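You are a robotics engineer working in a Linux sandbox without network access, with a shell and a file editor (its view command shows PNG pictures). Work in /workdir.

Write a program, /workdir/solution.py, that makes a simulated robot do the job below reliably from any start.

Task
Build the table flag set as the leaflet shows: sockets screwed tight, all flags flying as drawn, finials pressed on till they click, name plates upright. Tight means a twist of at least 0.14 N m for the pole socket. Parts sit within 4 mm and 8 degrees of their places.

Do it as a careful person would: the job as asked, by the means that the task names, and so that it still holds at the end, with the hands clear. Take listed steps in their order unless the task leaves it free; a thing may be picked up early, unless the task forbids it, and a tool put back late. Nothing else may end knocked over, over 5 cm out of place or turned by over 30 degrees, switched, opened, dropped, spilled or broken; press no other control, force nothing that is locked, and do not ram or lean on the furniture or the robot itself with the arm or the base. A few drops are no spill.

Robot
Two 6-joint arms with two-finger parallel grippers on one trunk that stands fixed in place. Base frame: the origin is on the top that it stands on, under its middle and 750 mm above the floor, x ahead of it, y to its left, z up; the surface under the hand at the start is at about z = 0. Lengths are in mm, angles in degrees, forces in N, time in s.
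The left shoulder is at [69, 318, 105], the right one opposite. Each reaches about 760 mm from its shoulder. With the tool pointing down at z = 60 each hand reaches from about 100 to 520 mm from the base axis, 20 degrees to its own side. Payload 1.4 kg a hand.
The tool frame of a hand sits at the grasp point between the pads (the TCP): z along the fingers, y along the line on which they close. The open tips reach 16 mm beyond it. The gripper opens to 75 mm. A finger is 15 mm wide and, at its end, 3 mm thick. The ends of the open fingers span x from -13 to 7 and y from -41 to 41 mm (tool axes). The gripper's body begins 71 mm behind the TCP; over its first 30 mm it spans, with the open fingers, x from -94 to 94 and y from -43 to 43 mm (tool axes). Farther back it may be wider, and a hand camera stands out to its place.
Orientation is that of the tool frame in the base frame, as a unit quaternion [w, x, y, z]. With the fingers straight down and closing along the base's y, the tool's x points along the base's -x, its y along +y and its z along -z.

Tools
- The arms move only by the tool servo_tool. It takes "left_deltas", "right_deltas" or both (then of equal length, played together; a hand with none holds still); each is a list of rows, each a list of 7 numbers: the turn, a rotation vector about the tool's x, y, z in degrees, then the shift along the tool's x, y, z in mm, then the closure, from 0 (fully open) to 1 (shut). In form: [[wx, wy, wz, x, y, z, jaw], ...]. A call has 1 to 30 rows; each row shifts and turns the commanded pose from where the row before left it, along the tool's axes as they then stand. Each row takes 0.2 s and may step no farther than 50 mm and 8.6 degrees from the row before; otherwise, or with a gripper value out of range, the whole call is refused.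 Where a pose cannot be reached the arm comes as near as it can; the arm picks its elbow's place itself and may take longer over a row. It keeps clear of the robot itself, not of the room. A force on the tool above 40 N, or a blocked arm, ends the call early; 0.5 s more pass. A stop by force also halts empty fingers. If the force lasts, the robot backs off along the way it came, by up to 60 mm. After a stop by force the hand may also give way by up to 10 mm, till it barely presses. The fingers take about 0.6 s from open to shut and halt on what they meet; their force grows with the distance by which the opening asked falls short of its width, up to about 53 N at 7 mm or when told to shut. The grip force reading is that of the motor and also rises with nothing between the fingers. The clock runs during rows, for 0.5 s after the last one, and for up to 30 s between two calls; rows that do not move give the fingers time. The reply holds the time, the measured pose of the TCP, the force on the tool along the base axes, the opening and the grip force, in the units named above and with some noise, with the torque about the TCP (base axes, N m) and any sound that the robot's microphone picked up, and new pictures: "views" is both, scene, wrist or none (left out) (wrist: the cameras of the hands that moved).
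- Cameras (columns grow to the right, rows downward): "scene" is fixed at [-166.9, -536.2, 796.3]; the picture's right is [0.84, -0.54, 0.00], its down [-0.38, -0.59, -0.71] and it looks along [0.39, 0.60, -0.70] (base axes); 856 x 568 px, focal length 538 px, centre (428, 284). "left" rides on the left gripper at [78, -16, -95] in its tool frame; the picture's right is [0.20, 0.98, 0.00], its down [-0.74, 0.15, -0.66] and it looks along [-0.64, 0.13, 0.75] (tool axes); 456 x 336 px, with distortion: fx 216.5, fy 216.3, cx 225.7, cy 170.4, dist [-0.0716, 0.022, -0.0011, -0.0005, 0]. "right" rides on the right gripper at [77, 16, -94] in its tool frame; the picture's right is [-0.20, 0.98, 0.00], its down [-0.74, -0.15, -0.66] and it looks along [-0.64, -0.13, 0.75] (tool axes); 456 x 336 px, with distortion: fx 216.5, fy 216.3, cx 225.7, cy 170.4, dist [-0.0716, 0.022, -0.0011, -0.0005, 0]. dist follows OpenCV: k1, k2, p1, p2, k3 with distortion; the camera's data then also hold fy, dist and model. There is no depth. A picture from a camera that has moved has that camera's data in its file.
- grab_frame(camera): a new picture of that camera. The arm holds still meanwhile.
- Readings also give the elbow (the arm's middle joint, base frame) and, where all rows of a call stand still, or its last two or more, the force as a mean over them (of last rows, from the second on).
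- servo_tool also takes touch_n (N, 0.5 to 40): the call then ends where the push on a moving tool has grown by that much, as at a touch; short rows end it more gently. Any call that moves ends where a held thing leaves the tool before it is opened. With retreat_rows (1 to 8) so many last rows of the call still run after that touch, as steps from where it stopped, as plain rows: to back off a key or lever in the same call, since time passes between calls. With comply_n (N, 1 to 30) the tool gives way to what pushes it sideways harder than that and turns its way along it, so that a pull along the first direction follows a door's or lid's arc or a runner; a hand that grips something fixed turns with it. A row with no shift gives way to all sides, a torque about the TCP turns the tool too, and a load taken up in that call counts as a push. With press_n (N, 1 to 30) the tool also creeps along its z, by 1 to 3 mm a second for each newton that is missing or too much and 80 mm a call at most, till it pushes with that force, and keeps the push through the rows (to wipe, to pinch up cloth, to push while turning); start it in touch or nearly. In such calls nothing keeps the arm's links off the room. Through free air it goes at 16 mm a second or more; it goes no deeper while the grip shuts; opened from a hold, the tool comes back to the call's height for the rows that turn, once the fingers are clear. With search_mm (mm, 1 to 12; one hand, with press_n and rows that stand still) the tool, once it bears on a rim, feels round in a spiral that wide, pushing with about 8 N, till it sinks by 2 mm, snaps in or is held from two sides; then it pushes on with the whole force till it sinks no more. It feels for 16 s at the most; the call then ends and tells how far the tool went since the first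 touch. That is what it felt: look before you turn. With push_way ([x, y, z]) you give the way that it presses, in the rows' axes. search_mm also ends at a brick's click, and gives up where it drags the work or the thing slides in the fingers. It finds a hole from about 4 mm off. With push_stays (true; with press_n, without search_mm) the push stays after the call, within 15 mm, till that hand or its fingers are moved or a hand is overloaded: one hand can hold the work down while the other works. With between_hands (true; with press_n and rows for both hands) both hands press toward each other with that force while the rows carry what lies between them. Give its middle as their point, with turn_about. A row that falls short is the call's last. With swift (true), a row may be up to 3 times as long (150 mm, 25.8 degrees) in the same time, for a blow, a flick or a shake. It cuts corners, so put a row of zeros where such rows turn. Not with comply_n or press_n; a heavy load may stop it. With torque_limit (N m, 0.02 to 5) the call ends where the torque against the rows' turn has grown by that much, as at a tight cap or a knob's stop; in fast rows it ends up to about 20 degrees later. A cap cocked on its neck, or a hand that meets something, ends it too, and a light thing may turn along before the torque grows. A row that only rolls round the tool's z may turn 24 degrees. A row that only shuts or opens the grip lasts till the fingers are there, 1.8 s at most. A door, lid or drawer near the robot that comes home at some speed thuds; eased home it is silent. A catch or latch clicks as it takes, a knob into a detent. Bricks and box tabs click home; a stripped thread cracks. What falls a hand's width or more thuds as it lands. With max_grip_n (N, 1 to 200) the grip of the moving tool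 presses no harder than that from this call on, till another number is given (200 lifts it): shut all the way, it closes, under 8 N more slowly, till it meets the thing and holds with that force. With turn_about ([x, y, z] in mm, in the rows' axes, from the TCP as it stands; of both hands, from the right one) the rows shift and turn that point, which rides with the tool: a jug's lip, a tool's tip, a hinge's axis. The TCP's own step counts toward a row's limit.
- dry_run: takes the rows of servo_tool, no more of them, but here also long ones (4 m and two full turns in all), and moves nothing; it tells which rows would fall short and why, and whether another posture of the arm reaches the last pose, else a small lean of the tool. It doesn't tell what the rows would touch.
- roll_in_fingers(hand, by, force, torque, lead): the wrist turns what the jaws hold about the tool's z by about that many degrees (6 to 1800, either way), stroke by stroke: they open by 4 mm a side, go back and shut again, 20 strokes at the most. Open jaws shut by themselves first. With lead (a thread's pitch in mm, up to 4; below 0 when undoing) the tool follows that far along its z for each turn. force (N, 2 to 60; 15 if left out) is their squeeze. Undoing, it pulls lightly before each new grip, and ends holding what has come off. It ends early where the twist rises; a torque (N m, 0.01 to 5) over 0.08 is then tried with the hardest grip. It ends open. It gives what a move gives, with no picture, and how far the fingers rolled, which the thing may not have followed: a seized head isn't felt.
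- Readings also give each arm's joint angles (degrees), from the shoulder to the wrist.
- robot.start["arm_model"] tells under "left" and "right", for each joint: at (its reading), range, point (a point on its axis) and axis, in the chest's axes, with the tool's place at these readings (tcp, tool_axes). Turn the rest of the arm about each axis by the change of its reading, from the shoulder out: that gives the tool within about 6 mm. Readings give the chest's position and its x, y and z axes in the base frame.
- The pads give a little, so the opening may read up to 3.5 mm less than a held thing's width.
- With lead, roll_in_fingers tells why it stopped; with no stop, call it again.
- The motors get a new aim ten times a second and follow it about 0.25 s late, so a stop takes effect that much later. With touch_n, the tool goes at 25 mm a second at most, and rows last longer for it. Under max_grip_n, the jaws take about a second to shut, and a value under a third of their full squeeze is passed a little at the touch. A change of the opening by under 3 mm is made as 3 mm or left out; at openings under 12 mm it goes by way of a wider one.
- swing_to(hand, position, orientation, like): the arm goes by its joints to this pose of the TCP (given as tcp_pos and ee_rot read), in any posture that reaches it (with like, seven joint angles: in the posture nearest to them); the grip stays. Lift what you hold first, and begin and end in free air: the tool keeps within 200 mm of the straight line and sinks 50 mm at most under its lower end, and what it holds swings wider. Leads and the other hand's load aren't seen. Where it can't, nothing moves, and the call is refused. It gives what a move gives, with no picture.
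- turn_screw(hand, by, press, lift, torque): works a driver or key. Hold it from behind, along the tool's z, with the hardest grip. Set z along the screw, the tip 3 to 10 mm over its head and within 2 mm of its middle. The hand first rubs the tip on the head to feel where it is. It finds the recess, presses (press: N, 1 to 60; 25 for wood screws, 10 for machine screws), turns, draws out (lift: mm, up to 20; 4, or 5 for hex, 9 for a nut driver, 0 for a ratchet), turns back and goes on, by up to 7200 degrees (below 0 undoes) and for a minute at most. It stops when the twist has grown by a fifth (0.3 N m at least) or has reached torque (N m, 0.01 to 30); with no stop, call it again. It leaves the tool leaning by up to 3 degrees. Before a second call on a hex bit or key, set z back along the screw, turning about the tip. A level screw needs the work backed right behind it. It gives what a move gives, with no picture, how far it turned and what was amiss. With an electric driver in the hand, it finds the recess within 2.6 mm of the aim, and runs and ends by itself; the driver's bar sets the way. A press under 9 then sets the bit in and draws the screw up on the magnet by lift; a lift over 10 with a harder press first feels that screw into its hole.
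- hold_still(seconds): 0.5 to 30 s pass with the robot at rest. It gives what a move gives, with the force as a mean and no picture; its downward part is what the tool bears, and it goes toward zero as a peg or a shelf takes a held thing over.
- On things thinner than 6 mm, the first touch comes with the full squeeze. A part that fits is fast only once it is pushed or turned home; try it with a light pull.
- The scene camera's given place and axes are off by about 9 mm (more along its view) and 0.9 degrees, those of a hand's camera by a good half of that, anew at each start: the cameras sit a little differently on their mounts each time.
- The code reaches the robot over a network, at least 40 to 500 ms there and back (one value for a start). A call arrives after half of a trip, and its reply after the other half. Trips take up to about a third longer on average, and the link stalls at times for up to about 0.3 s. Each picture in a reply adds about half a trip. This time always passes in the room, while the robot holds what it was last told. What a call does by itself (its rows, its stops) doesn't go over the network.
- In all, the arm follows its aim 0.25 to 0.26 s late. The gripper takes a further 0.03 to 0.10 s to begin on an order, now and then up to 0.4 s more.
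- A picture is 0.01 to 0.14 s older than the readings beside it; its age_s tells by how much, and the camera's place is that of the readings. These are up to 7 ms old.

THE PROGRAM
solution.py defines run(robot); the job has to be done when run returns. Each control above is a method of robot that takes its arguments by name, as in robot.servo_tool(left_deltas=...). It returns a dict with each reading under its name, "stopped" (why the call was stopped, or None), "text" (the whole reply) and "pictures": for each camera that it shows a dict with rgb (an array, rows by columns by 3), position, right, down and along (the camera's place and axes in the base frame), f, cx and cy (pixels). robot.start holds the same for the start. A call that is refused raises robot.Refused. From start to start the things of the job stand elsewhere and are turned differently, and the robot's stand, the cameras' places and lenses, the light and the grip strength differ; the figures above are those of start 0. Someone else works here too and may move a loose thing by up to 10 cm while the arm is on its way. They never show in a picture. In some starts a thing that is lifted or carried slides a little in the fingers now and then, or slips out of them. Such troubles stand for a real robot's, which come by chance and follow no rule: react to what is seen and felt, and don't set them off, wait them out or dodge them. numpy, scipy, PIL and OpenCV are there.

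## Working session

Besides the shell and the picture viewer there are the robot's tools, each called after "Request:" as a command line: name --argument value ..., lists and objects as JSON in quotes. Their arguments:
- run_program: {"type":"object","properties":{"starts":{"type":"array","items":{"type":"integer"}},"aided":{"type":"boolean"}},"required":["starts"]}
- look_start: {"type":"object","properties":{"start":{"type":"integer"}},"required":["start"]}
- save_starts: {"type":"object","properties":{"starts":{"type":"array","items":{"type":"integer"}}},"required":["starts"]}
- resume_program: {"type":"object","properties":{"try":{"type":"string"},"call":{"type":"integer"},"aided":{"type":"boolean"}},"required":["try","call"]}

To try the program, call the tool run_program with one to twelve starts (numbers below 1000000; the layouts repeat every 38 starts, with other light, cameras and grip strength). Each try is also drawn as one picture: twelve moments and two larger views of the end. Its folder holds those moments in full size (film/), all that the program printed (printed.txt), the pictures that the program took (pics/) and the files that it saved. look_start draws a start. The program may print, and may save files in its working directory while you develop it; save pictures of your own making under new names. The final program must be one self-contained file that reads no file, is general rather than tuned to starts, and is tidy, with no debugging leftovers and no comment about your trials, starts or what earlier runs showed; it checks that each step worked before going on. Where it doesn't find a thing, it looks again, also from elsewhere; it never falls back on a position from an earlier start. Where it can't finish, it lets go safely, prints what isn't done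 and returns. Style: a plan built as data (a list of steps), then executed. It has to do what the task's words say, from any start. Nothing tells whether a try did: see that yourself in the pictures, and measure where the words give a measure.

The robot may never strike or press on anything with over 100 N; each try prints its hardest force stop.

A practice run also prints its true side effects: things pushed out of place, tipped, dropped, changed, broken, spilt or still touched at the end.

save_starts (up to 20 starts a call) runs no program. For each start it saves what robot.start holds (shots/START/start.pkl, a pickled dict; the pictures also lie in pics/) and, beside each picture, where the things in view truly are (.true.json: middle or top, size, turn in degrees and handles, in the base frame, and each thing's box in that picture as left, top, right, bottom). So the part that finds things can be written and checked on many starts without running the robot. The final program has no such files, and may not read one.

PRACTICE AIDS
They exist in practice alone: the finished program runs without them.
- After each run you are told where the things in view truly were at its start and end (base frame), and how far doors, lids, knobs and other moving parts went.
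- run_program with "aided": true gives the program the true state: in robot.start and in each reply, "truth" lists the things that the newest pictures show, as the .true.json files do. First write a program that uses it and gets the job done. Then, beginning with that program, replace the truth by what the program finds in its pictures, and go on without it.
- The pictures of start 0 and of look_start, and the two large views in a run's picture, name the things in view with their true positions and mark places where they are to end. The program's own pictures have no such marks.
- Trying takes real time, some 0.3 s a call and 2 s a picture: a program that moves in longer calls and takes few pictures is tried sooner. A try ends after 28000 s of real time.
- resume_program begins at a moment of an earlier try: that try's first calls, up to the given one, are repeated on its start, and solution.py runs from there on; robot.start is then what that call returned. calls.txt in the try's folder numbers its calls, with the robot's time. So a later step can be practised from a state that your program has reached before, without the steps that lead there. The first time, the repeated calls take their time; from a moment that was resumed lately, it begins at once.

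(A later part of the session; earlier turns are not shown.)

View /workdir/v/a.png

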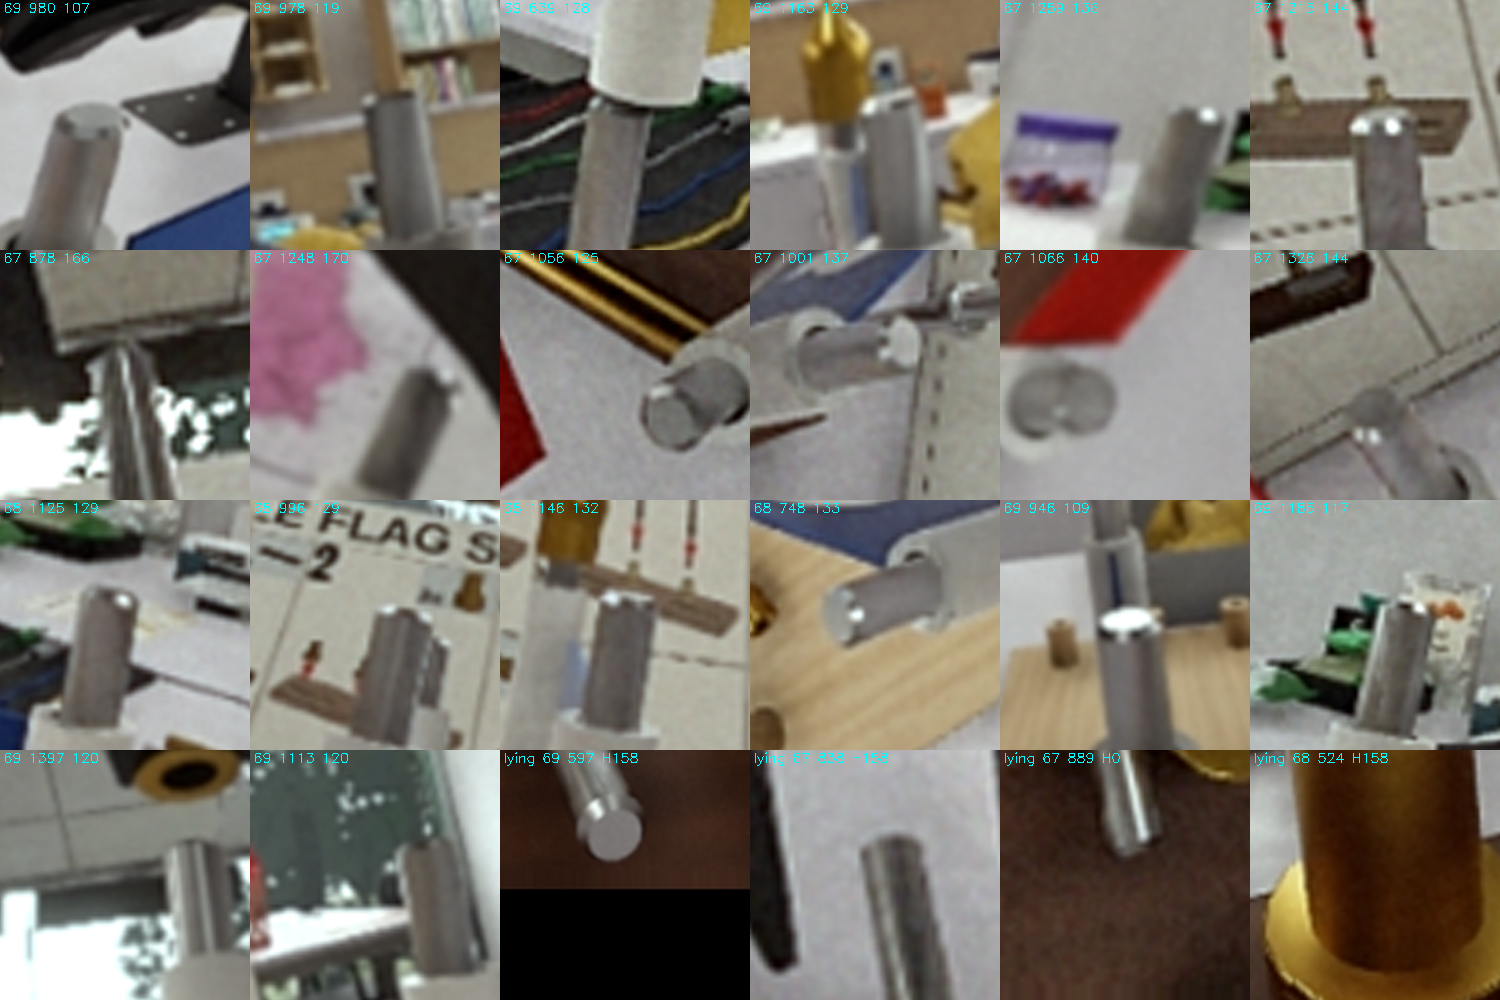

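```bash
cd /workdir && cat > t109.py <<'E'
from off import *
from tt import *
import glob,os,re,collections
cnt=collections.Counter(); n=0
for d in sorted(glob.glob('runs/03[67]_start*')+glob.glob('runs/04[01]_start*')):
    run=d[5:]
    if not os.path.exists(d+'/out.txt'): continue
    L=open(d+'/out.txt').read().split('\n'); step=''; ev=[]
    for l in L:
        if l.startswith('## '): step=l
        if l.startswith('TROUBLE') and 'left the tool' in l or 'not between the fingers' in l and not l.startswith('back off'):
            k=next((w for w in ('screw','socket','fly','finial','plate') if w in step),'?'); k={'socket':'pole','screw':'socket'}.get(k,k); ev.append(k+':'+(re.search(r'call (\d+)',l) or [0,'?'])[1]); cnt[k]+=1
    n+=1
    if ev: print(run,ev,'slid',sum('has slid' in l for l in L))
print(n,cnt)
for run,cs,P,i in pickle.load(open('/tmp/poles.pkl','rb')):
    T=[t for t in truth_at(run,cs[-1]) if t['name']=='flag pole' and 'yaw' in t and 50<t['tilt']<130]
    t=min(T,key=lambda t:length(np.array(t['centre'])-carry(P,[(0,0,79)])[0]))
    print(run,cs[-1],'believed z heading',round(heading(P,Z)),'lean',round(lean(P)),'truth',t['centre'],t['yaw'],t['tilt'])
E
python t109.py
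```

```text
036_start49 ['finial:940'] slid 7
037_start60 ['fly:574', 'fly:788', 'fly:859'] slid 3
037_start65 ['socket:335'] slid 7
040_start63 ['socket:304'] slid 2
040_start69 ['fly:?'] slid 5
040_start77 ['socket:82', 'fly:556'] slid 3
041_start67 ['socket:112', 'socket:274'] slid 1
041_start68 ['pole:407'] slid 1
041_start69 ['socket:127'] slid 5
041_start72 ['socket:226'] slid 1
041_start74 ['?:363', '?:?', '?:688'] slid 5
44 Counter({'socket': 7, 'fly': 5, '?': 3, 'finial': 1, 'pole': 1})
040_start63 645 believed z heading 60 lean 89 truth [190.0, 218.0, 8.0] -29.0 87
040_start63 694 believed z heading -130 lean 92 truth [370.0, -4.0, 7.0] 140.0 92
040_start69 545 believed z heading -171 lean 71 truth [356.0, 105.0, 29.0] 108.0 71
040_start69 597 believed z heading -173 lean 79 truth [375.0, -26.0, 23.0] -72.0 104
041_start63 616 believed z heading -128 lean 91 truth [368.0, -1.0, 7.0] 143.0 92
041_start67 653 believed z heading -67 lean 99 truth [392.0, -126.0, 16.0] 9.0 99
041_start67 716 believed z heading 104 lean 77 truth [457.0, -63.0, 18.0] -25.0 100
041_start67 776 believed z heading 112 lean 77 truth [423.0, -58.0, 21.0] 37.0 77
041_start67 838 believed z heading -31 lean 86 truth [312.0, -71.0, 29.0] -119.0 92
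041_start67 889 believed z heading -62 lean 98 truth [287.0, -152.0, 20.0] -170.0 78
041_start68 524 believed z heading -94 lean 84 truth [264.0, 237.0, 19.0] 170.0 95
041_start69 655 believed z heading 17 lean 77 truth [231.0, -97.0, 22.0] 36.0 104
```

```bash
cd /workdir && grep -n "class Thing" -A22 src/b_shapes.py && ls -la src/r_plates.py && grep -n "PLATE_END" src/r_plates.py | head -3
```

```text
80:class Thing:
81-    kind: Kind
82-    pose: np.ndarray
83-    score: float = 0.0
84-    support: float = 0.0
85-    tries: int = 0  # how often a hand has set out for it
86-    missed: tuple = ()  # the tool poses at which a grip on it has failed
87-    failed: tuple = ()  # those at which it did not get into its seat
88-
89-    def pieces(self):
90-        return [(solid, self.pose) for solid in self.kind.solids]
91-
92-    def merit(self):
93-        """How likely this pose is among others of the same thing, by the pictures and by the ways in which it can rest."""
94-        return self.score + np.nan_to_num(self.support) - 0.25 * ramp(np.abs(lean(self.kind.rests) - lean(self.pose)).min(), 8, 25)
95-
96-    def bounds(self):
97-        corners = carry(self.pose, self.kind.corners)
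98-        return corners.min(0), corners.max(0)
99-
100-    def at(self, *point):
101-        return carry(self.pose, [point])[0]
102-
-rw-r--r-- 1 agent agent 5941 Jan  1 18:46 src/r_plates.py
10:PLATE_END = 45.0
43:    return level @ shift(end * (PLATE_END + along)) @ turn(Z, yaw) @ turn(Y, end * dip) @ shift(-end * PLATE_END)
49:        return carry(inverse(level) @ arm.held.pose, [(end * PLATE_END, 0, 0)])[0]
```

```bash
cd /workdir && wc -l src/*.py && cat src/b_shapes.py
```

```text
   156 src/a_geometry.py
   159 src/b_shapes.py
    30 src/c_colours.py
   269 src/d_vision.py
   177 src/e_calibration.py
   240 src/f_arm.py
   109 src/g_planning.py
    51 src/h_parts.py
   273 src/h_search.py
   202 src/i_cell.py
   148 src/j_moves.py
    78 src/k_stock.py
   533 src/l_handling.py
   186 src/m_fitting.py
   105 src/n_sockets.py
   205 src/o_poles.py
   248 src/p_flags.py
    57 src/q_finials.py
   104 src/r_plates.py
   100 src/s_plan.py
  3430 total


# ---------------------------------------------------------------- shapes

class Solid:
    """A convex piece of a thing, with the colour that the cameras should see on it."""

    def __init__(self, corners, colour=None):
        self.corners, self.colour = np.asarray(corners, float), colour
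        planes = ConvexHull(self.corners).equations
        self.planes = planes[np.unique(planes.round(3), axis=0, return_index=True)[1]]
        self.low, self.high = self.corners.min(0), self.corners.max(0)
        self.middle = (self.low + self.high) / 2
        self.radius = length(self.corners - self.middle).max()

    def distance(self, points):
        """The distance of points from the piece, a little short near its edges; below 0 inside."""
        return (points @ self.planes[:, :3].T + self.planes[:, 3]).max(-1)

    def entry(self, eye, rays):
        """How far along each ray the piece begins; infinite where the ray misses it."""
        rate = rays @ self.planes[:, :3].T
        reach = -(self.planes[:, :3] @ eye + self.planes[:, 3]) / np.where(np.abs(rate) < 1e-9, 1e-9, rate)
        first, last = np.where(rate < 0, reach, 0).max(-1), np.where(rate < 0, np.inf, reach).min(-1)
        return np.where(first < last, first, np.inf)

    def skin(self, count):
        """Points spread over the piece's surface, and their outward normals, each as long as the area it stands for."""
        hull, order = ConvexHull(self.corners), np.arange(count)
        a, b, c = self.corners[hull.simplices].transpose(1, 0, 2)
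        areas = np.cumsum(length(np.cross(b - a, c - a))) / 2
        face = np.searchsorted(areas, (order + 0.5) / count * areas[-1])
        out, across = np.sqrt(order * 0.7549 % 1)[:, None], (order * 0.5698 % 1)[:, None]
        points = a[face] + out * (b[face] - a[face] + across * (c[face] - b[face]))
        return points, hull.equations[face, :3] * areas[-1] / count

    def balls(self):
        """Spheres (x, y, z, radius) that fill the piece's box."""
        half = (self.high - self.low) / 2
        radius = half.min()
        spans = [np.linspace(-h + radius, h - radius, int(np.ceil(2 * (h - radius) / max(1.5 * radius, 9) - 0.2)) + 1) for h in half]
        centres = np.column_stack(grid(*spans)) + self.middle
        return np.column_stack([centres, np.full(len(centres), radius)])


def box(xs, ys, zs, colour=None):
    return Solid(np.column_stack(grid(xs, ys, zs)), colour)


def lathe(profile, colour=None, at=(0, 0)):
    """A round piece from (height, radius) pairs."""
    angles = np.radians(np.arange(0, 360, 20))
    return Solid([(at[0] + 1.01 * r * np.cos(a), at[1] + 1.01 * r * np.sin(a), z) for z, r in profile for a in angles], colour)


def rim(height, radius):
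    return lathe([(height - 0.03, radius), (height + 0.03, radius)], "rim")


class Kind:
    """A sort of thing: its pieces, the colours that give it away, the ways it may rest, as (roll, pitch), and its inner edges."""

    def __init__(self, name, solids, colours=(), rests=((0, 0),), rims=()):
        self.name, self.solids, self.colours, self.drawn = name, solids, colours, solids + list(rims)
        self.corners = np.concatenate([solid.corners for solid in solids])
        self.balls = np.concatenate([solid.balls() for solid in solids])
        self.middle, self.size = (self.corners.min(0) + self.corners.max(0)) / 2, np.ptp(self.corners, axis=0)
        self.rests = np.array([turn(X, roll) @ turn(Y, pitch) @ shift(*-self.middle) for roll, pitch in rests])
        self.rests[:, 2, 3] -= carry(self.rests, self.corners)[..., 2].min(1)
        self.skin = {colour: np.zeros((0, 6)) for colour in colours}
        for solid in solids:
            if solid.colour in colours:
                points, normals = solid.skin(int(np.clip(solid.radius ** 2 / 25, 60, 900)))
                bare = np.all([other.distance(points + 0.05 * unit(normals)) > 0 for other in solids], 0)
                self.skin[solid.colour] = np.concatenate([self.skin[solid.colour], np.hstack([points, normals])[bare]])
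        self.area = sum(length(skin[:, 3:]).sum() for skin in self.skin.values()) / 4


@dataclass(eq=False)
class Thing:
    kind: Kind
    pose: np.ndarray
    score: float = 0.0
    support: float = 0.0
    tries: int = 0  # how often a hand has set out for it
    missed: tuple = ()  # the tool poses at which a grip on it has failed
    failed: tuple = ()  # those at which it did not get into its seat

    def pieces(self):
        return [(solid, self.pose) for solid in self.kind.solids]

    def merit(self):
        """How likely this pose is among others of the same thing, by the pictures and by the ways in which it can rest."""
        return self.score + np.nan_to_num(self.support) - 0.25 * ramp(np.abs(lean(self.kind.rests) - lean(self.pose)).min(), 8, 25)

    def bounds(self):
        corners = carry(self.pose, self.kind.corners)
        return corners.min(0), corners.max(0)

    def at(self, *point):
        return carry(self.pose, [point])[0]

    def middle(self):
        return self.at(*self.kind.middle)

    def distance(self, points):
        local = carry(inverse(self.pose), points)
        return np.min([solid.distance(local) for solid in self.kind.solids], 0)


def obstacle(name, solids, at=np.eye(4)):
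    return Thing(Kind(name, solids), at)


# ---------------------------------------------------------------- the robot's own shape

OPENING, TIP = 75.0, 15.7
# A finger's cross-sections in tool axes: z, front x, back x, thickness.
FINGER = np.array([(TIP, 5.8, -5.6, 2.7), (-11.5, 6, -28.5, 7.4), (-38, 6, -47, 18.5), (-50, 6, -90, 23), (-62, 6, -92, 23)])
FINGER_PIECES = {side: [Solid([(x, side * y, z) for z, front, back, thick in FINGER[k:k + 2] for x in (front, back) for y in (0, thick)], "grip")
                        for k in range(4)] for side in (1, -1)}
PALM = box((-94, 13), (-45, 45), (-105, -52))


def finger_balls():
    balls = []
    for z, count in ((14.3, 4), (10, 4), (5, 4), (0, 4), (-6, 5), (-13, 5), (-21, 4), (-30, 4), (-40, 4), (-54, 6)):
        front, back, thick = (np.interp(-z, -FINGER[:, 0], FINGER[:, k]) for k in (1, 2, 3))
        balls += [(x, thick / 2, z, thick / 2) for x in np.linspace(front - thick / 2, back + thick / 2, count)]
    return np.array(balls)


FINGER_BALLS = finger_balls()
SHUT_FINGERS = np.concatenate([FINGER_BALLS, FINGER_BALLS * (1, -1, 1, 1)])
FINGER_HULL = np.array([(-5, 0, 0, 22), (-25, 0, -35, 38)])
HAND_BALLS = np.array([(x, y, -73, 14) for x in (-82, -56, -30, -4) for y in (-31, -10, 10, 31)]
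                      + [(-83, y, -100, 14) for y in (-25, 0, 25)] + [(-44, 0, z, 32) for z in (-100, -130, -165)]
                      + [(x, 0, -122 + (x + 15) / 8, 13) for x in (-5, 15, 35, 55, 70)])
# The robot keeps this wider hull of a hand off its own shoulders and feet, and then falls short of the pose asked.
GUARDED_HULL = np.array([(-10, 33, 4, 23), (-10, -33, 4, 23), (-10, 37, -61, 31), (-10, -37, -61, 31), (-55, 0, -64, 66)])
GUARDED_FEET = np.array([(60, 300 * side + y, 10, 48) for side in (1, -1) for y in (-72, -36, 0, 36, 72)])
LINK_BALLS = (np.array([(0, 0, -75, 50), (5, 0, -35, 46), (20, 0, 0, 48)]),
              np.array([(0, 0, z, 38) for z in (50, 95, 140, 185, 225)] + [(0, 0, 264, 48)]),
              np.array([(-35, 0, 35, 42)] + [(-60, 0, z, 33) for z in (75, 115, 155, 195)] + [(-60, 0, 245, 38)]),
              np.array([(0, 0, 74, 34), (-58, 0, 74, 40), (-45, 0, 35, 30)]))


def moved_balls(T, balls):
    centres = carry(T, balls[:, :3])
    return np.concatenate([centres, np.broadcast_to(balls[:, 3:], centres.shape[:-1] + (1,))], -1)


def gripper_balls(side, width):
    fingers = FINGER_BALLS + (0, width / 2, 0, 0)
    return np.concatenate([fingers, fingers * (1, -1, 1, 1), HAND_BALLS, [(88, -18 * side, -107, 24)]])


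def gripper_pieces(tool, width):
    return [(PALM, tool)] + [(piece, tool @ shift(y=side * width / 2)) for side in (1, -1) for piece in FINGER_PIECES[side]]
```

```bash
cd /workdir && cat src/l_handling.py
```

```text
# ---------------------------------------------------------------- finding a part again

def look_round(cell, point, distance, count, views=(), **options):
    """The given views of a point and so many more, each from another side."""
    views = list(views)
    for _ in range(count):
        views.append(cell.look_at(point, distance, apart_from=views, **options))
    return views


def alike(one, other, kind):
    """Whether two poses of a kind of thing are about the same."""
    axis = [kind.middle, kind.middle + (0, 0, 15), kind.middle + (15 * (kind.size[X] > kind.size[Y] + 1), 0, 0)]
    return length(carry(one, axis) - carry(other, axis)).max() < 6


def carrier(cell, thing):
    """The board that a thing stands or lies on, if any."""
    feet = carry(thing.pose, thing.kind.corners)
    return next((board for board in cell.all(POLE_BOARD, FLAG_BOARD) if board is not thing and board.distance(feet).min() < 3), None)


def locate(cell, thing):
    """Finds a thing afresh from near, and gives the views. If it is not where it was, the hands look ever farther round."""
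    kind, others, board = thing.kind, cell.others(thing), carrier(cell, thing)
    for _ in range(3):
        spot, views, reach = thing.middle(), [], 10 + 0.4 * kind.size.max()
        for count in (2, 1, 1):
            views = look_round(cell, spot, 150 + 0.4 * kind.size.max(), count, views, skip=[thing])
            known = fit_thing(kind, thing.pose, views, others)
            racked = kind in (POLE, *PLATES) and known.support > 0.6
            found = [known] + ([] if racked else search(kind, views, spot - reach, spot + reach, others))
            if not any(seen.support > 0.75 for seen in found):
                found += second_opinions(max(found, key=Thing.merit), views, others)
            best = max(found, key=lambda seen: seen.merit() + 0.06 * (seen is known))
            print(f"    {kind.name} scores {best.score:.2f} {best.support:.2f} (known {known.score:.2f} {known.support:.2f}), {length(best.middle() - spot):.1f} mm from where it was, lean {lean(best.pose):.0f}")
            if best.score < 0.2 or best.support > 0.7 and (len(views) > 2 or best.score > SURE and alike(best.pose, thing.pose, kind)):
                break
        if (best.score > 0.6 * SURE and kind.colours or best.support > 0.6) and length(best.middle() - spot) < 2 * reach:
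            reversed_pole = kind is POLE and best.pose[:3, Z] @ thing.pose[:3, Z] < -0.5  # its ends look all but alike
            thing.pose, thing.score = best.pose @ (shift(z=kind.size[Z] + 3.4) @ turn(X, 180) if reversed_pole else np.eye(4)), best.score
            if kind is FLAGS[0]:
                thing.pose = stars_up(thing, [view.without(cell.all(*FLAGS[1:])) for view in views])
            if kind in PLATES and lean(thing.pose) > 30:
                thing.pose = lettering_up(thing, views)
            return views
        print(f"the {kind.name} is not where it was")
        if board and not kind.colours:
            find_again(cell, board)
            board = None
            continue
        cell.views = look_round(cell, spot, 290, 2)
        found = search(kind, cell.views + views, spot - 170, spot + 170, others)
        if not found or found[0].score < 0.6 * SURE:
            cell.things = others
            try:
                found = find_for_sure(cell, kind, 1, *TABLE)
            finally:
                cell.things = others + [thing]
        thing.pose, cell.views = found[0].pose, []
    raise Trouble(f"the {kind.name} doesn't show clearly")


def move_along(cell, stand, to):
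    """Sets the base or a board to a new pose, with all that is on it."""
    change = twist(untwist(to @ inverse(stand.pose)))
    load = cell.mounted.values() if stand is cell.base else [thing for thing in cell.loose(*PARTS) if carrier(cell, thing) is stand]
    for thing in (stand, *load):
        thing.pose = change @ thing.pose


def find_again(cell, stand):
    """Looks for the base or a board that has been moved; a board is taken to have turned the least that its outline allows."""
    known = stand.pose
    try:
        locate(cell, stand)
    finally:
        found, stand.pose = stand.pose, known
    half_turn = 180 * (stand is not cell.base and abs(wrap(heading(found) - heading(known))) > 90)
    move_along(cell, stand, found @ turn(Z, half_turn))


def sight_stand(cell, stand, views, point):
    """The base or a board as the views show it near a point."""
    def fitted(aside):
        return fit_thing(stand.kind, shift(*stand.pose[:2, 3]) @ turn(Z, heading(stand.pose)) @ shift(*aside), views, cell.others(stand),
                         (3, 3, 0.8, 0.15, 0.15, 0.6), (6, 4, 3, 2), carry(inverse(stand.pose), [point])[0])

    seen = fitted((0, 0))
    if seen.support < 0.75:
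        other = max(map(fitted, ((-7, 0), (7, 0), (-15, 0), (15, 0), (0, -7), (0, 7))), key=lambda seen: np.nan_to_num(seen.support))
        seen = other if other.support > seen.support + 0.1 else seen
    print(f"    {stand.kind.name} seen {seen.score:.2f} {seen.support:.2f}", carry(seen.pose @ inverse(stand.pose), [point])[0] - point, offset(seen.pose, stand.pose)[3:])
    return seen


def confirm(cell, thing, view, views):
    """Checks in a new view that a thing is still where the older views showed it, and refines its pose."""
    slack, others = (1.5, 1.5, 1.5, 3, 3, 3), cell.others(thing)
    seen = fit_thing(thing.kind, thing.pose, [view], others, slack, (4, 3, 2))
    before = thing.pose
    if seen.support < (0.3 if cell.troubles else 0.42) and seen.score < 0.8 * min(thing.score, SURE):
        raise Trouble(f"the {thing.kind.name} has moved ({seen.score:.2f} {seen.support:.2f})")
    thing.pose = fit_thing(thing.kind, thing.pose, [view, *views], others, slack, (3, 2, 2)).pose
    print(f"    confirmed {seen.score:.2f} {seen.support:.2f}", offset(thing.pose, before))


# ---------------------------------------------------------------- taking and setting down

def gripping(arm):
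    return max(arm.grips.width - (4.5 if arm.grips.width > 6 else 2.6), 0.25) < arm.width < arm.grips.width + 2.5


def check_grip(arm):
    """Looks how the held thing sits between the pads, and gives the picture."""
    view, thing = arm.look().moved(np.eye(4), 0.05), arm.held
    if arm.width < min(arm.grips.width / 5, 1.5):
        arm.held, thing.pose = None, shift(z=12 - thing.middle()[Z]) @ thing.pose
        raise Trouble(f"the {thing.kind.name} is not between the fingers")
    if thing.kind is not POLE:  # the camera looks along a pole, and can't tell how it leans
        fit_grasp(arm, [view])
    return view


def likely_turns(kind, start, views, angles):
    """The two turns of a pose about its own z, well apart, that go best with the colours in the views."""
    poses = start @ turn(Z, angles)
    scores = agreement(kind, poses, views)
    return [poses[scores.argmax()], poses[np.where(np.abs(wrap(angles - angles[scores.argmax()])) > 14, scores, -9).argmax()]]


def fit_grasp(arm, views):
    """Sets the held thing to where the views show it, and tells how well they do."""
    kind, before, rolls = arm.held.kind, inverse(arm.grasp), arm.grips.rolls
    frame = turn(Y, -np.degrees(np.arctan2(before[X, Z], before[Z, Z])))  # y along the closing line, z along the part
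    pivot = carry(arm.grasp, [(-2, 0, 7)])[0] * (not rolls, not rolls, 1)
    views = [view.moved(frame @ inverse(arm.tool), view.sway) for view in views]

    def fitted(start, prior, loose=1.0, aside=np.zeros(6)):
        slack = np.array((1.2 * loose, 0.4, 1.2 * loose, 1, 2.5 * loose, 5 if rolls else 1))
        start = nudge(start @ shift(*pivot), aside) @ shift(*-pivot)
        return fit_outline(kind.drawn, start, views, slack, reaches=(4, 3, 2, 2), prior=prior, pivot=pivot)

    starts = [frame @ before]
    if rolls:
        starts += likely_turns(kind, starts[0], views, np.arange(-60, 61, 3))
    prior = frame @ inverse(arm.taken)
    fits = [fitted(start, prior @ turn(Z, rolls * heading(inverse(prior) @ start))) for start in starts]
    best = max(fits, key=lambda fit: fit.support * ramp(fit.count, 0, fits[0].count + 1) + 0.03 * (fit is fits[0]))
    start = best.pose
    if best.support < 0.75:
        slides = np.concatenate([np.column_stack(grid((-4, 0, 4), [0], (-8, -4, 0, 4, 8), [0], (-10, 0, 10), [0])),
                                 np.column_stack(grid((-3, 3), [0], (-3, 3), [0], range(30, 331, 25) if kind in (SOCKET, FINIAL) else (-28, 28), [0]))])
        slid = max((fitted(start, None, 2, slide) for slide in slides), key=lambda fit: fit.support * min(fit.count / max(best.count, 1), 1))
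        if slid.support > best.support + 0.12:
            print(f"the {kind.name} has slid in the fingers ({best.support:.2f})")
            best, arm.taken = slid, inverse(slid.pose) @ frame
    print(f"    in hand: width {arm.width:.1f} support {best.support:.2f} n {best.count}", offset(best.pose @ shift(*pivot), frame @ before @ shift(*pivot)), best.spread)
    arm.grasp = twist(untwist(inverse(best.pose) @ frame))
    arm.held.pose = arm.tool @ inverse(arm.grasp)
    return best.support


def side_views(cell, arm, earlier):
    """Pictures of the held part's foot from the other hand, placed by where they show this hand.

    One is enough if the last of the earlier views looks at the foot from the side, too."""
    part, views = arm.held, []
    foot, hand = part.pose[:3, 3], gripper_pieces(arm.tool, arm.width)
    solids = [Solid(carry(T, solid.corners), solid.colour) for solid, T in hand + [(solid, part.pose) for solid in part.kind.drawn]]
    slanting = earlier[-1].shows([foot - 10 * UP]) > 0.5 and unit(earlier[-1].camera[:3, 3] - foot)[Z] < 0.8
    cell.busy = arm
    try:
        for _ in range(3):
            view = cell.look_at(foot, 165, skip=[part], square_to=foot - (earlier + views)[-1].camera[:3, 3], elevation=25)
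            fit = fit_outline(solids, best_shift(solids, np.eye(4), [view], 10), [view], (3, 3, 3, 0.05, 0.05, 0.05), reaches=(4, 3, 2), pivot=foot)
            print(f"    side view {fit.support:.2f} n {fit.count}", fit.pose[:3, 3], "way", unit(view.camera[:3, 3] - foot))
            views += [view.moved(inverse(fit.pose), 0.4).behind(arm)] * (fit.support > 0.4)
            if len(views) + slanting >= 2:
                break
    except Trouble as trouble:
        print(trouble)
    try:
        cell.park(cell.other(arm))
    finally:
        cell.busy = None
    return views


def close_on(arm, thing, grips, grasp):
    """Shuts the fingers on a thing that lies about as planned between them; the pads bring it into their middle."""
    arm.set_opening(0, max_grip_n=grips.force)
    arm.grips = grips
    if not gripping(arm):
        width = arm.width
        arm.set_opening(grips.opening)
        raise Trouble(f"the fingers missed the {thing.kind.name} and shut to {width:.0f} mm")
    arm.held, arm.riders, arm.grasp = thing, {}, grasp @ twist(untwist(inverse(thing.pose @ grasp) @ arm.tool) * (1, 0, 1, 0, 1, 0))
    arm.taken = arm.grasp


def let_go(arm):
    arm.held = None
    arm.set_opening(arm.grips.opening)


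def withdraw(arm, by=APPROACH):
    """Draws the hand back along its fingers, as far as its joints allow."""
    tools = arm.tool @ shift(z=np.linspace(0, -by, 9))
    arm.glide(tools[np.cumprod(arm.leeway(arm.solve(tools[1:])) > 0).sum()], 8)


def take_hold(arm, thing, move):
    """Goes the last stretch to a thing, and shuts the fingers on it."""
    tool = thing.pose @ move.grasp
    arm.glide(tool @ shift(z=-19), 8)
    arm.line_up(tool @ shift(z=-10), tool[:3, Z], 1.1)
    arm.glide(tool @ shift(z=move.grips.press), 4)
    print("    pick miss", offset(arm.tool, tool))
    if length(offset(arm.tool, tool)[3:]) > 2.2 or length(offset(arm.tool, tool)[:3]) > 9:
        raise Trouble(f"the hand doesn't get square to the {thing.kind.name}")
    close_on(arm, thing, move.grips, move.grasp)


def pick(cell, thing, move, views, rise):
    """Takes a thing and lifts it; if its board comes up with it, both are set back."""
    arm, board = move.arm, carrier(cell, thing)
    thing.missed += (thing.pose @ move.grasp,)
    cell.go(arm, arm.solve(thing.pose @ move.grasp @ shift(z=-APPROACH)), move.grips.opening)
    view = arm.look()
    confirm(cell, thing, view, views)
    board_shows = board and sight_stand(cell, board, [view], thing.middle()).support > 0.6
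    take_hold(arm, thing, move)
    taken = arm.tool
    arm.glide(shift(z=rise) @ taken, 8)
    view = check_grip(arm)
    if board_shows and sight_stand(cell, board, [view], taken[:3, 3]).support < 0.3:
        arm.glide(taken, 4)
        let_go(arm)
        cell.lost.add(board)
        raise Trouble(f"the {thing.kind.name} sticks in its {board.kind.name}")
    thing.missed = thing.missed[:-1]


def set_down(cell, move, rise):
    arm = move.arm
    cell.go(arm, arm.solve(shift(z=rise) @ move.goal @ arm.grasp))
    check_grip(arm)
    tool = move.goal @ arm.grasp
    arm.glide(shift(z=14) @ tool, 8)
    arm.line_up(shift(z=5) @ tool, -UP, 1.5, 2)
    arm.glide(tool, 3)
    print("    set down miss", offset(arm.tool, tool))
    thing = arm.held
    let_go(arm)
    thing.pose = move.resting
    withdraw(arm)


# ---------------------------------------------------------------- pushing with a fingertip

POKES = np.array([turn(Z, towards) @ turn(Y, 180 - tilt) @ turn(Z, roll)
                  for towards in range(0, 360, 20) for tilt in (10, 20, 30, 42, 55) for roll in range(0, 360, 30)])
POKE_RISE, SHOVE = 25.0, 45.0


def touching_poses(faces, postures, dip):
    """For each posture of the shut fingers, the tool's poses as their tips touch upright faces, dipped that far below the top.

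    A face's frame sits on its top edge, and its y points the way of the push."""
    tips = moved_balls(postures, SHUT_FINGERS)
    sunk = -dip - (tips[..., 2] - tips[..., 3]).min(-1)
    tips[..., 2] += sunk[:, None]
    dipped = np.sqrt(np.maximum(tips[..., 3] ** 2 - np.maximum(tips[..., 2], 0) ** 2, 0))
    along, ahead = faces[:, :3, X], faces[:, :3, Y]
    reach = np.where(dipped[..., None] > 0, tips[..., :3] @ ahead.T + dipped[..., None], -np.inf).max(1) + 0.6
    middle = np.average(tips[..., :3], 1, np.broadcast_to(dipped[..., None], tips[..., :3].shape)) @ along.T
    return pose(postures[:, None, :3, :3], faces[:, :3, 3] - middle[..., None] * along - reach[..., None] * ahead + sunk[:, None, None] * UP)


def best_poke(space, paths, most):
    """The cost and the posture of the best of these paths of the tool; only the so many that are easiest to reach are looked at."""
    costs = (180 - lean(paths[:, 0])) / 25 + reach_costs(space.arm, paths.reshape(-1, 4, 4), POKE_RISE).reshape(paths.shape[:2]).max(1)
    paths, costs = cheap_first(paths, costs, most)
    for tools in np.swapaxes(paths, 0, 1):
        free = np.isfinite(costs)
        costs[free] += room_costs(space, tools[free], POKE_RISE) / paths.shape[1]
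    return (costs.min(), pose(paths[costs.argmin(), 0, :3, :3])) if len(costs) else (np.inf, None)


def poke(arm, tools):
    """Comes down to the first pose of a path, pushes along it, and leaves upward."""
    arm.glide(tools[0], 6)
    arm.follow(arm.postures(tools[1:]))
    print("    pushed", offset(arm.tool, tools[-1]))
    arm.glide(shift(*(6 * unit(tools[-2, :3, 3] - tools[-1, :3, 3]) + 2 * UP)) @ arm.tool, 4)
    arm.glide(shift(z=POKE_RISE) @ arm.tool, 8)
    withdraw(arm, 22)


def best_shove(cell, errand):
    """An arm, a path of its tool and the way that a lying thing then goes, for a push to where it is easier to take."""
    thing, others, choices = errand.thing, cell.others(errand.thing), []
    body = carry(thing.pose, thing.kind.solids[0].corners)
    middle, top, height = body.mean(0), body[:, Z].max(), np.ptp(body[:, Z])
    points = np.pad(np.concatenate([thing.kind.corners, thing.kind.balls[:, :3]]), ((0, 0), (0, 1)))
    for face in turn(Z, np.arange(0, 360, 20)):
        way = face[:3, Y]
        slides = pose(position=np.outer(np.linspace(0, SHOVE, 8), way))
        gaps = gap_to_things(moved_balls(shift(z=3) @ slides @ thing.pose, points), others)
        if gaps.min() < min(gaps[0], 1) - 0.7:
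            continue
        behind, found = ((middle - body) @ way).max(), []
        faces = shift(*middle[:2], top) @ face @ shift(y=np.array([-behind - 4, SHOVE - height / 2]))
        for dip, arm in itertools.product((height - 3.5, height - 7, height - 10.5), cell.free_arms()):
            if dip > 1.5 and not any(np.isfinite(cost) for cost, *_ in found if dip < height - 4):
                paths = touching_poses(faces, POKES, dip)
                tips = moved_balls(paths, SHUT_FINGERS)
                paths = paths[(gap_to_things(tips, others).min(1) > 1.5) & (gap_to_things(tips[:, 0], [thing]) > 1)]
                found.append((*best_poke(cell.space(arm, work_hand(arm, 0), [thing]), paths, 300), dip, arm) if len(paths) else (np.inf,))
        cost, *best = min(found, key=lambda choice: choice[0], default=(np.inf,))
        if np.isfinite(cost):
            posture, dip, arm = best
            shoved = Thing(thing.kind, slides[-1] @ thing.pose)
            room = min(other.distance(shoved.middle()[None] + 20 * UP)[0] for other in others if other.kind not in (SOCKET, FINIAL))
            cost += min([14] + [costs.min() for *_, costs in holds(cell, errand, shoved)]) - min(room, 70) / 12 + (height - dip) / 4 + cell.rng.random()
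            first, last = touching_poses(faces, posture[None], dip)[0]
            choices.append((cost, arm, nudge(first, offset(last, first) * np.r_[0, eased(14)][:, None]), slides[-1]))
            print("      shove", heading(face, Y), cost, arm.name, dip, room)
    return min(choices, key=lambda choice: choice[0])[1:] if choices else None


def shove(cell, errand, views):
    """Pushes a thing that no hand gets round to where there is more room; tells whether a finger got to it."""
    thing, choice = errand.thing, best_shove(cell, errand)
    if not choice:
        return False
    (arm, tools, slide), before = choice, thing.middle()
    print("    shove", arm.name, before, slide[:3, 3], 180 - lean(tools[0]))
    cell.go(arm, arm.postures(shift(z=POKE_RISE) @ tools[0]), 0)
    confirm(cell, thing, arm.look(), views)
    tools = shift(*thing.middle() - before) @ tools
    arm.line_up(shift(z=14) @ tools[0], -UP, 1.5, 2)
    thing.pose, thing.missed = slide @ thing.pose, ()
    poke(arm, tools)
    return True


# ---------------------------------------------------------------- getting a part into the right grip

@dataclass
class Errand:
    """A thing that is to get to a goal.

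    move(arm, grips, grasps, costs) gives the cheapest Move there, or None. rests are the ways to leave the thing
    on the table between two grips, from the last to the first: its pose, and the leans at which it may be let go."""
    thing: Thing
    grips: tuple
    rise: float
    move: callable
    rests: tuple = ()


LIFT, LOW_LIFT = 35.0, 20.0
LYING_LEANS = (0, -11, 10, -22, 20)


def holds(cell, errand, thing):
    """The ways in which the thing is held or could be taken, as (arm, grips, grasps, costs)."""
    arm = cell.holder(thing)
    if arm:
        return [(arm, arm.grips, arm.grasp[None], np.zeros(1))]
    rise = errand.rise if thing is errand.thing else LIFT
    options = [(arm, grips, *pick_options(cell, arm, thing, grips, rise, [errand.thing])) for arm in cell.arms for grips in errand.grips]
    return [option for option in options if len(option[2])]


def free_spots(cell, thing):
    """Places on the bare table for a thing, far apart, those with most room and nearest to the base first."""
    room = np.min([other.distance(cell.bare + 5 * UP) for other in cell.others(thing)], 0) - min(thing.kind.size.max() / 2, 50)
    worth = np.minimum(room, 55) - 0.06 * length(cell.bare - cell.base.middle()) - 0.12 * np.abs(cell.bare[:, X] - 290)
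    worth[room < 10] = -np.inf
    while np.isfinite(worth.max()):
        spot = cell.bare[worth.argmax()]
        worth[length(cell.bare - spot) < 70] = -np.inf
        yield spot


def resting_moves(cell, thing, options, rest, leans, drop=0.5):
    """Moves that leave a thing on the table in a certain way, at one free spot after the other."""
    is_round = abs(thing.kind.size[X] - thing.kind.size[Y]) < 1
    upright = is_round and lean(rest) < 10
    spins = np.arange(0, 360, 15) if is_round and not upright and cell.holder(thing) else [0]
    riders = cell.holder(thing).riders if cell.holder(thing) else {}
    corners = np.concatenate([thing.kind.corners] + [carry(at, rider.kind.corners) for rider, at in riders.items()])
    for spot in itertools.islice(free_spots(cell, thing), 8):
        for yaws in np.split(np.arange(0, 360, 15), 1 if upright else 4):
            yaw, tilt, spin = grid(yaws, leans, spins)
            goals = shift(*spot) @ turn(Z, yaw) @ turn(Y, tilt) @ rest @ turn(Z, spin)
            goals[:, 2, 3] += drop - carry(goals, corners)[..., 2].min(1)
            free = gap_to_things(moved_balls(shift(z=12) @ goals, thing.kind.balls), cell.others(thing)) > 9
            move = cheapest(cheapest_move(cell, arm, thing, grips, grasps, costs, goals[free], (tilt[free] / 12) ** 2, LIFT)
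                            for arm, grips, grasps, costs in options)
            if move:
                move.resting = shift(*spot) @ turn(Z, yaw[np.abs(goals - move.goal).sum((1, 2)).argmin()]) @ rest
                yield move


def next_move(cell, errand, thing, stops):
    """The first move of a cheap way to the goal with at most so many stops on the table, at the cost of the whole way."""
    options = holds(cell, errand, thing)
    found = [cheapest(errand.move(*option) for option in options)]
    for later, (rest, leans) in enumerate(errand.rests[:stops] if options else ()):
        if any(found):
            break
        for move in itertools.islice(resting_moves(cell, errand.thing, options, rest, leans), 8):
            onward = next_move(cell, errand, Thing(thing.kind, move.resting), later)
            if onward:
                move.cost += onward.cost + 3
                found.append(move)
            if len(found) > (3 if thing is errand.thing else 1):
                break
    return cheapest(found)


def easiest(cell, errands):
    """Of the errands for parts that are all alike, the one whose part is in hand, or else the one that costs least."""
    def cost(errand):
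        move = next_move(cell, errand, errand.thing, len(errand.rests))
        return (move.cost if move else 50) + 6 * errand.thing.tries

    errands = [errand for errand in errands if cell.holder(errand.thing)] or errands
    return min(errands, key=cost) if len(errands) > 1 else errands[0]


def any_grip(arm, grips, grasps, costs):
    """The move of an errand that has no goal but to get the thing into a hand."""
    return Move(costs.min(), arm, grips, grasps[costs.argmin()], np.eye(4)) if len(costs) else None


def best_meeting(cell, giver, errand, away):
    """A posture in which an arm holds out a thing that it carries, and the other arm's move with it, which begins with a shift away."""
    thing, taker, count, found = errand.thing, cell.other(giver), 4000, []
    carried, tools = giver.load()[thing], pose(Rotation.random(count, cell.rng).as_matrix())
    tools[:, :3, 3] = cell.rng.uniform((200, -60, 140), (380, 60, 280), (count, 3)) - tools[:, :3, :3] @ carry(carried, [thing.kind.middle])[0]
    tools, costs = cheap_first(tools, reach_costs(giver, tools, 0) + 2 * giver.side * tools[:, Y, Z] + 2 * cell.rng.random(count), 300)
    for tool, cost in list(zip(*cheap_first(tools, np.where(cell.space(giver).clearance(giver.solve(tools)) > 20, costs, np.inf), 80))):
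        for grips in errand.grips:
            space = cell.space(taker, gripper_balls(taker.side, grips.opening), [thing], giver.solve(tool))
            takes = tool @ carried @ np.array([grips.tools, shift(*away) @ grips.tools])
            free, costs = cheap_first(np.arange(len(grips.tools)), grips.costs + reach_costs(taker, takes[0], 0) + reach_costs(taker, takes[1], 0), 100)
            for some in takes:
                free, costs = cheap_first(free, costs + room_costs(space, some[free], 0), 100)
            move = errand.move(taker, grips, grips.tools[free], cost + costs)
            found += [(giver.solve(tool), move)] * bool(move)
        if len(found) > 20:
            break
    if not found:
        raise Trouble(f"both hands don't get to the {thing.kind.name}")
    return min(found, key=lambda meeting: meeting[1].cost)


def meet(cell, giver, errand, away=(0, 0, 0)):
    """Has the other hand grip a thing that one hand carries; that one is then busy holding it still."""
    thing, (posture, move) = errand.thing, best_meeting(cell, giver, errand, away)
    print("    meet", giver.name, move.cost, move.grips.width, move.grasp[:3, 3])
    cell.go(giver, posture)
    check_grip(giver)
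    cell.busy, taker = giver, move.arm
    views = [cell.look_at(thing.middle(), 190, skip=[thing], elevation=35)]
    views.append(cell.look_at(thing.middle(), 190, skip=[thing], apart_from=views, elevation=35))
    cell.go(taker, taker.postures(thing.pose @ move.grasp @ shift(z=-APPROACH)), move.grips.opening)
    views = [view.behind(giver) for view in views + [taker.look()]]
    seen = max((fit_thing(thing.kind, start, views, cell.others(thing), (5, 5, 5, 4, 4, 4))
                for start in (thing.pose, best_shift(thing.kind.drawn, thing.pose, views, 14))), key=lambda seen: seen.score)
    print(f"    offered {seen.score:.2f} {seen.support:.2f}", offset(seen.pose, thing.pose))
    if not seen.support > 0.5:
        raise Trouble(f"the {thing.kind.name} is not where the {giver.name} hand holds it out")
    thing.pose = seen.pose
    take_hold(taker, thing, move)


def hand_over(cell, giver):
    """Of two hands that grip the same load, has the busy one let go and leave."""
    let_go(giver)
    withdraw(giver, 50)
    cell.busy = cell.other(giver)
    cell.park(giver)
    cell.busy = None
    check_grip(cell.other(giver))


def fetch(cell, kind, errand_for, k):
    """Gets a part of a kind into a hand, if need be by way of the table, so that it can go to place k; gives that move."""
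    for arm in cell.arms:
        if arm.held is not None and arm.held.kind is not kind:
            put_away(cell, arm)
    errand = easiest(cell, [errand_for(cell, thing, k) for thing in cell.loose(kind)])
    thing = errand.thing
    thing.tries += 1
    helps = 0
    for _ in range(12):
        holder = cell.holder(thing)
        if not holder:
            views = locate(cell, thing)
            thing.pose = squared_up(thing.pose) if kind in (SOCKET, FINIAL, POLE) else thing.pose
        move = next_move(cell, errand, thing, len(errand.rests))
        if (not move or len(thing.missed) > 1) and not holder and helps < 5 and (kind in (SOCKET, FINIAL) or lean(thing.pose) > 45):
            helps += 1
            if shove(cell, errand, views) or lay_down_pole(cell, thing):
                continue
        if not move:
            raise Trouble(f"no way is found to move the {kind.name}")
        print(f"    move: {move.arm.name} cost {move.cost:.1f} w {move.grips.width} grasp at", move.grasp[:3, 3], f"tilt {180 - lean(move.grasp):.0f} goal", move.goal[:3, 3], f"lean {lean(move.goal):.0f}")
        if not holder:
            pick(cell, thing, move, views, errand.rise)
        elif move.resting is None:
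            return move
        else:
            set_down(cell, move, LIFT)
    raise Trouble(f"the {kind.name} can't be got into a fit grip")


def put_away(cell, arm):
    """Leaves what a hand holds on the table: in a way in which it rests, or else as it hangs from the fingers."""
    kind, options = arm.held.kind, [(arm, arm.grips, arm.grasp[None], np.zeros(1))]
    hanging = shift(z=10) @ pose((turn(Y, np.array([120, 240, 150, 210, 180])) @ inverse(arm.grasp))[:, :3, :3]) @ shift(*-kind.middle)
    for drop, rest in (*itertools.product((0.5, 5, 12), kind.rests[:0:-1] if kind is POLE else kind.rests[::-1]), *itertools.product((2, 15, 35), hanging)):
        for move in resting_moves(cell, arm.held, options, rest, LYING_LEANS, drop):
            return set_down(cell, move, LIFT)
    raise Trouble(f"there is no place to leave the {kind.name}")
```

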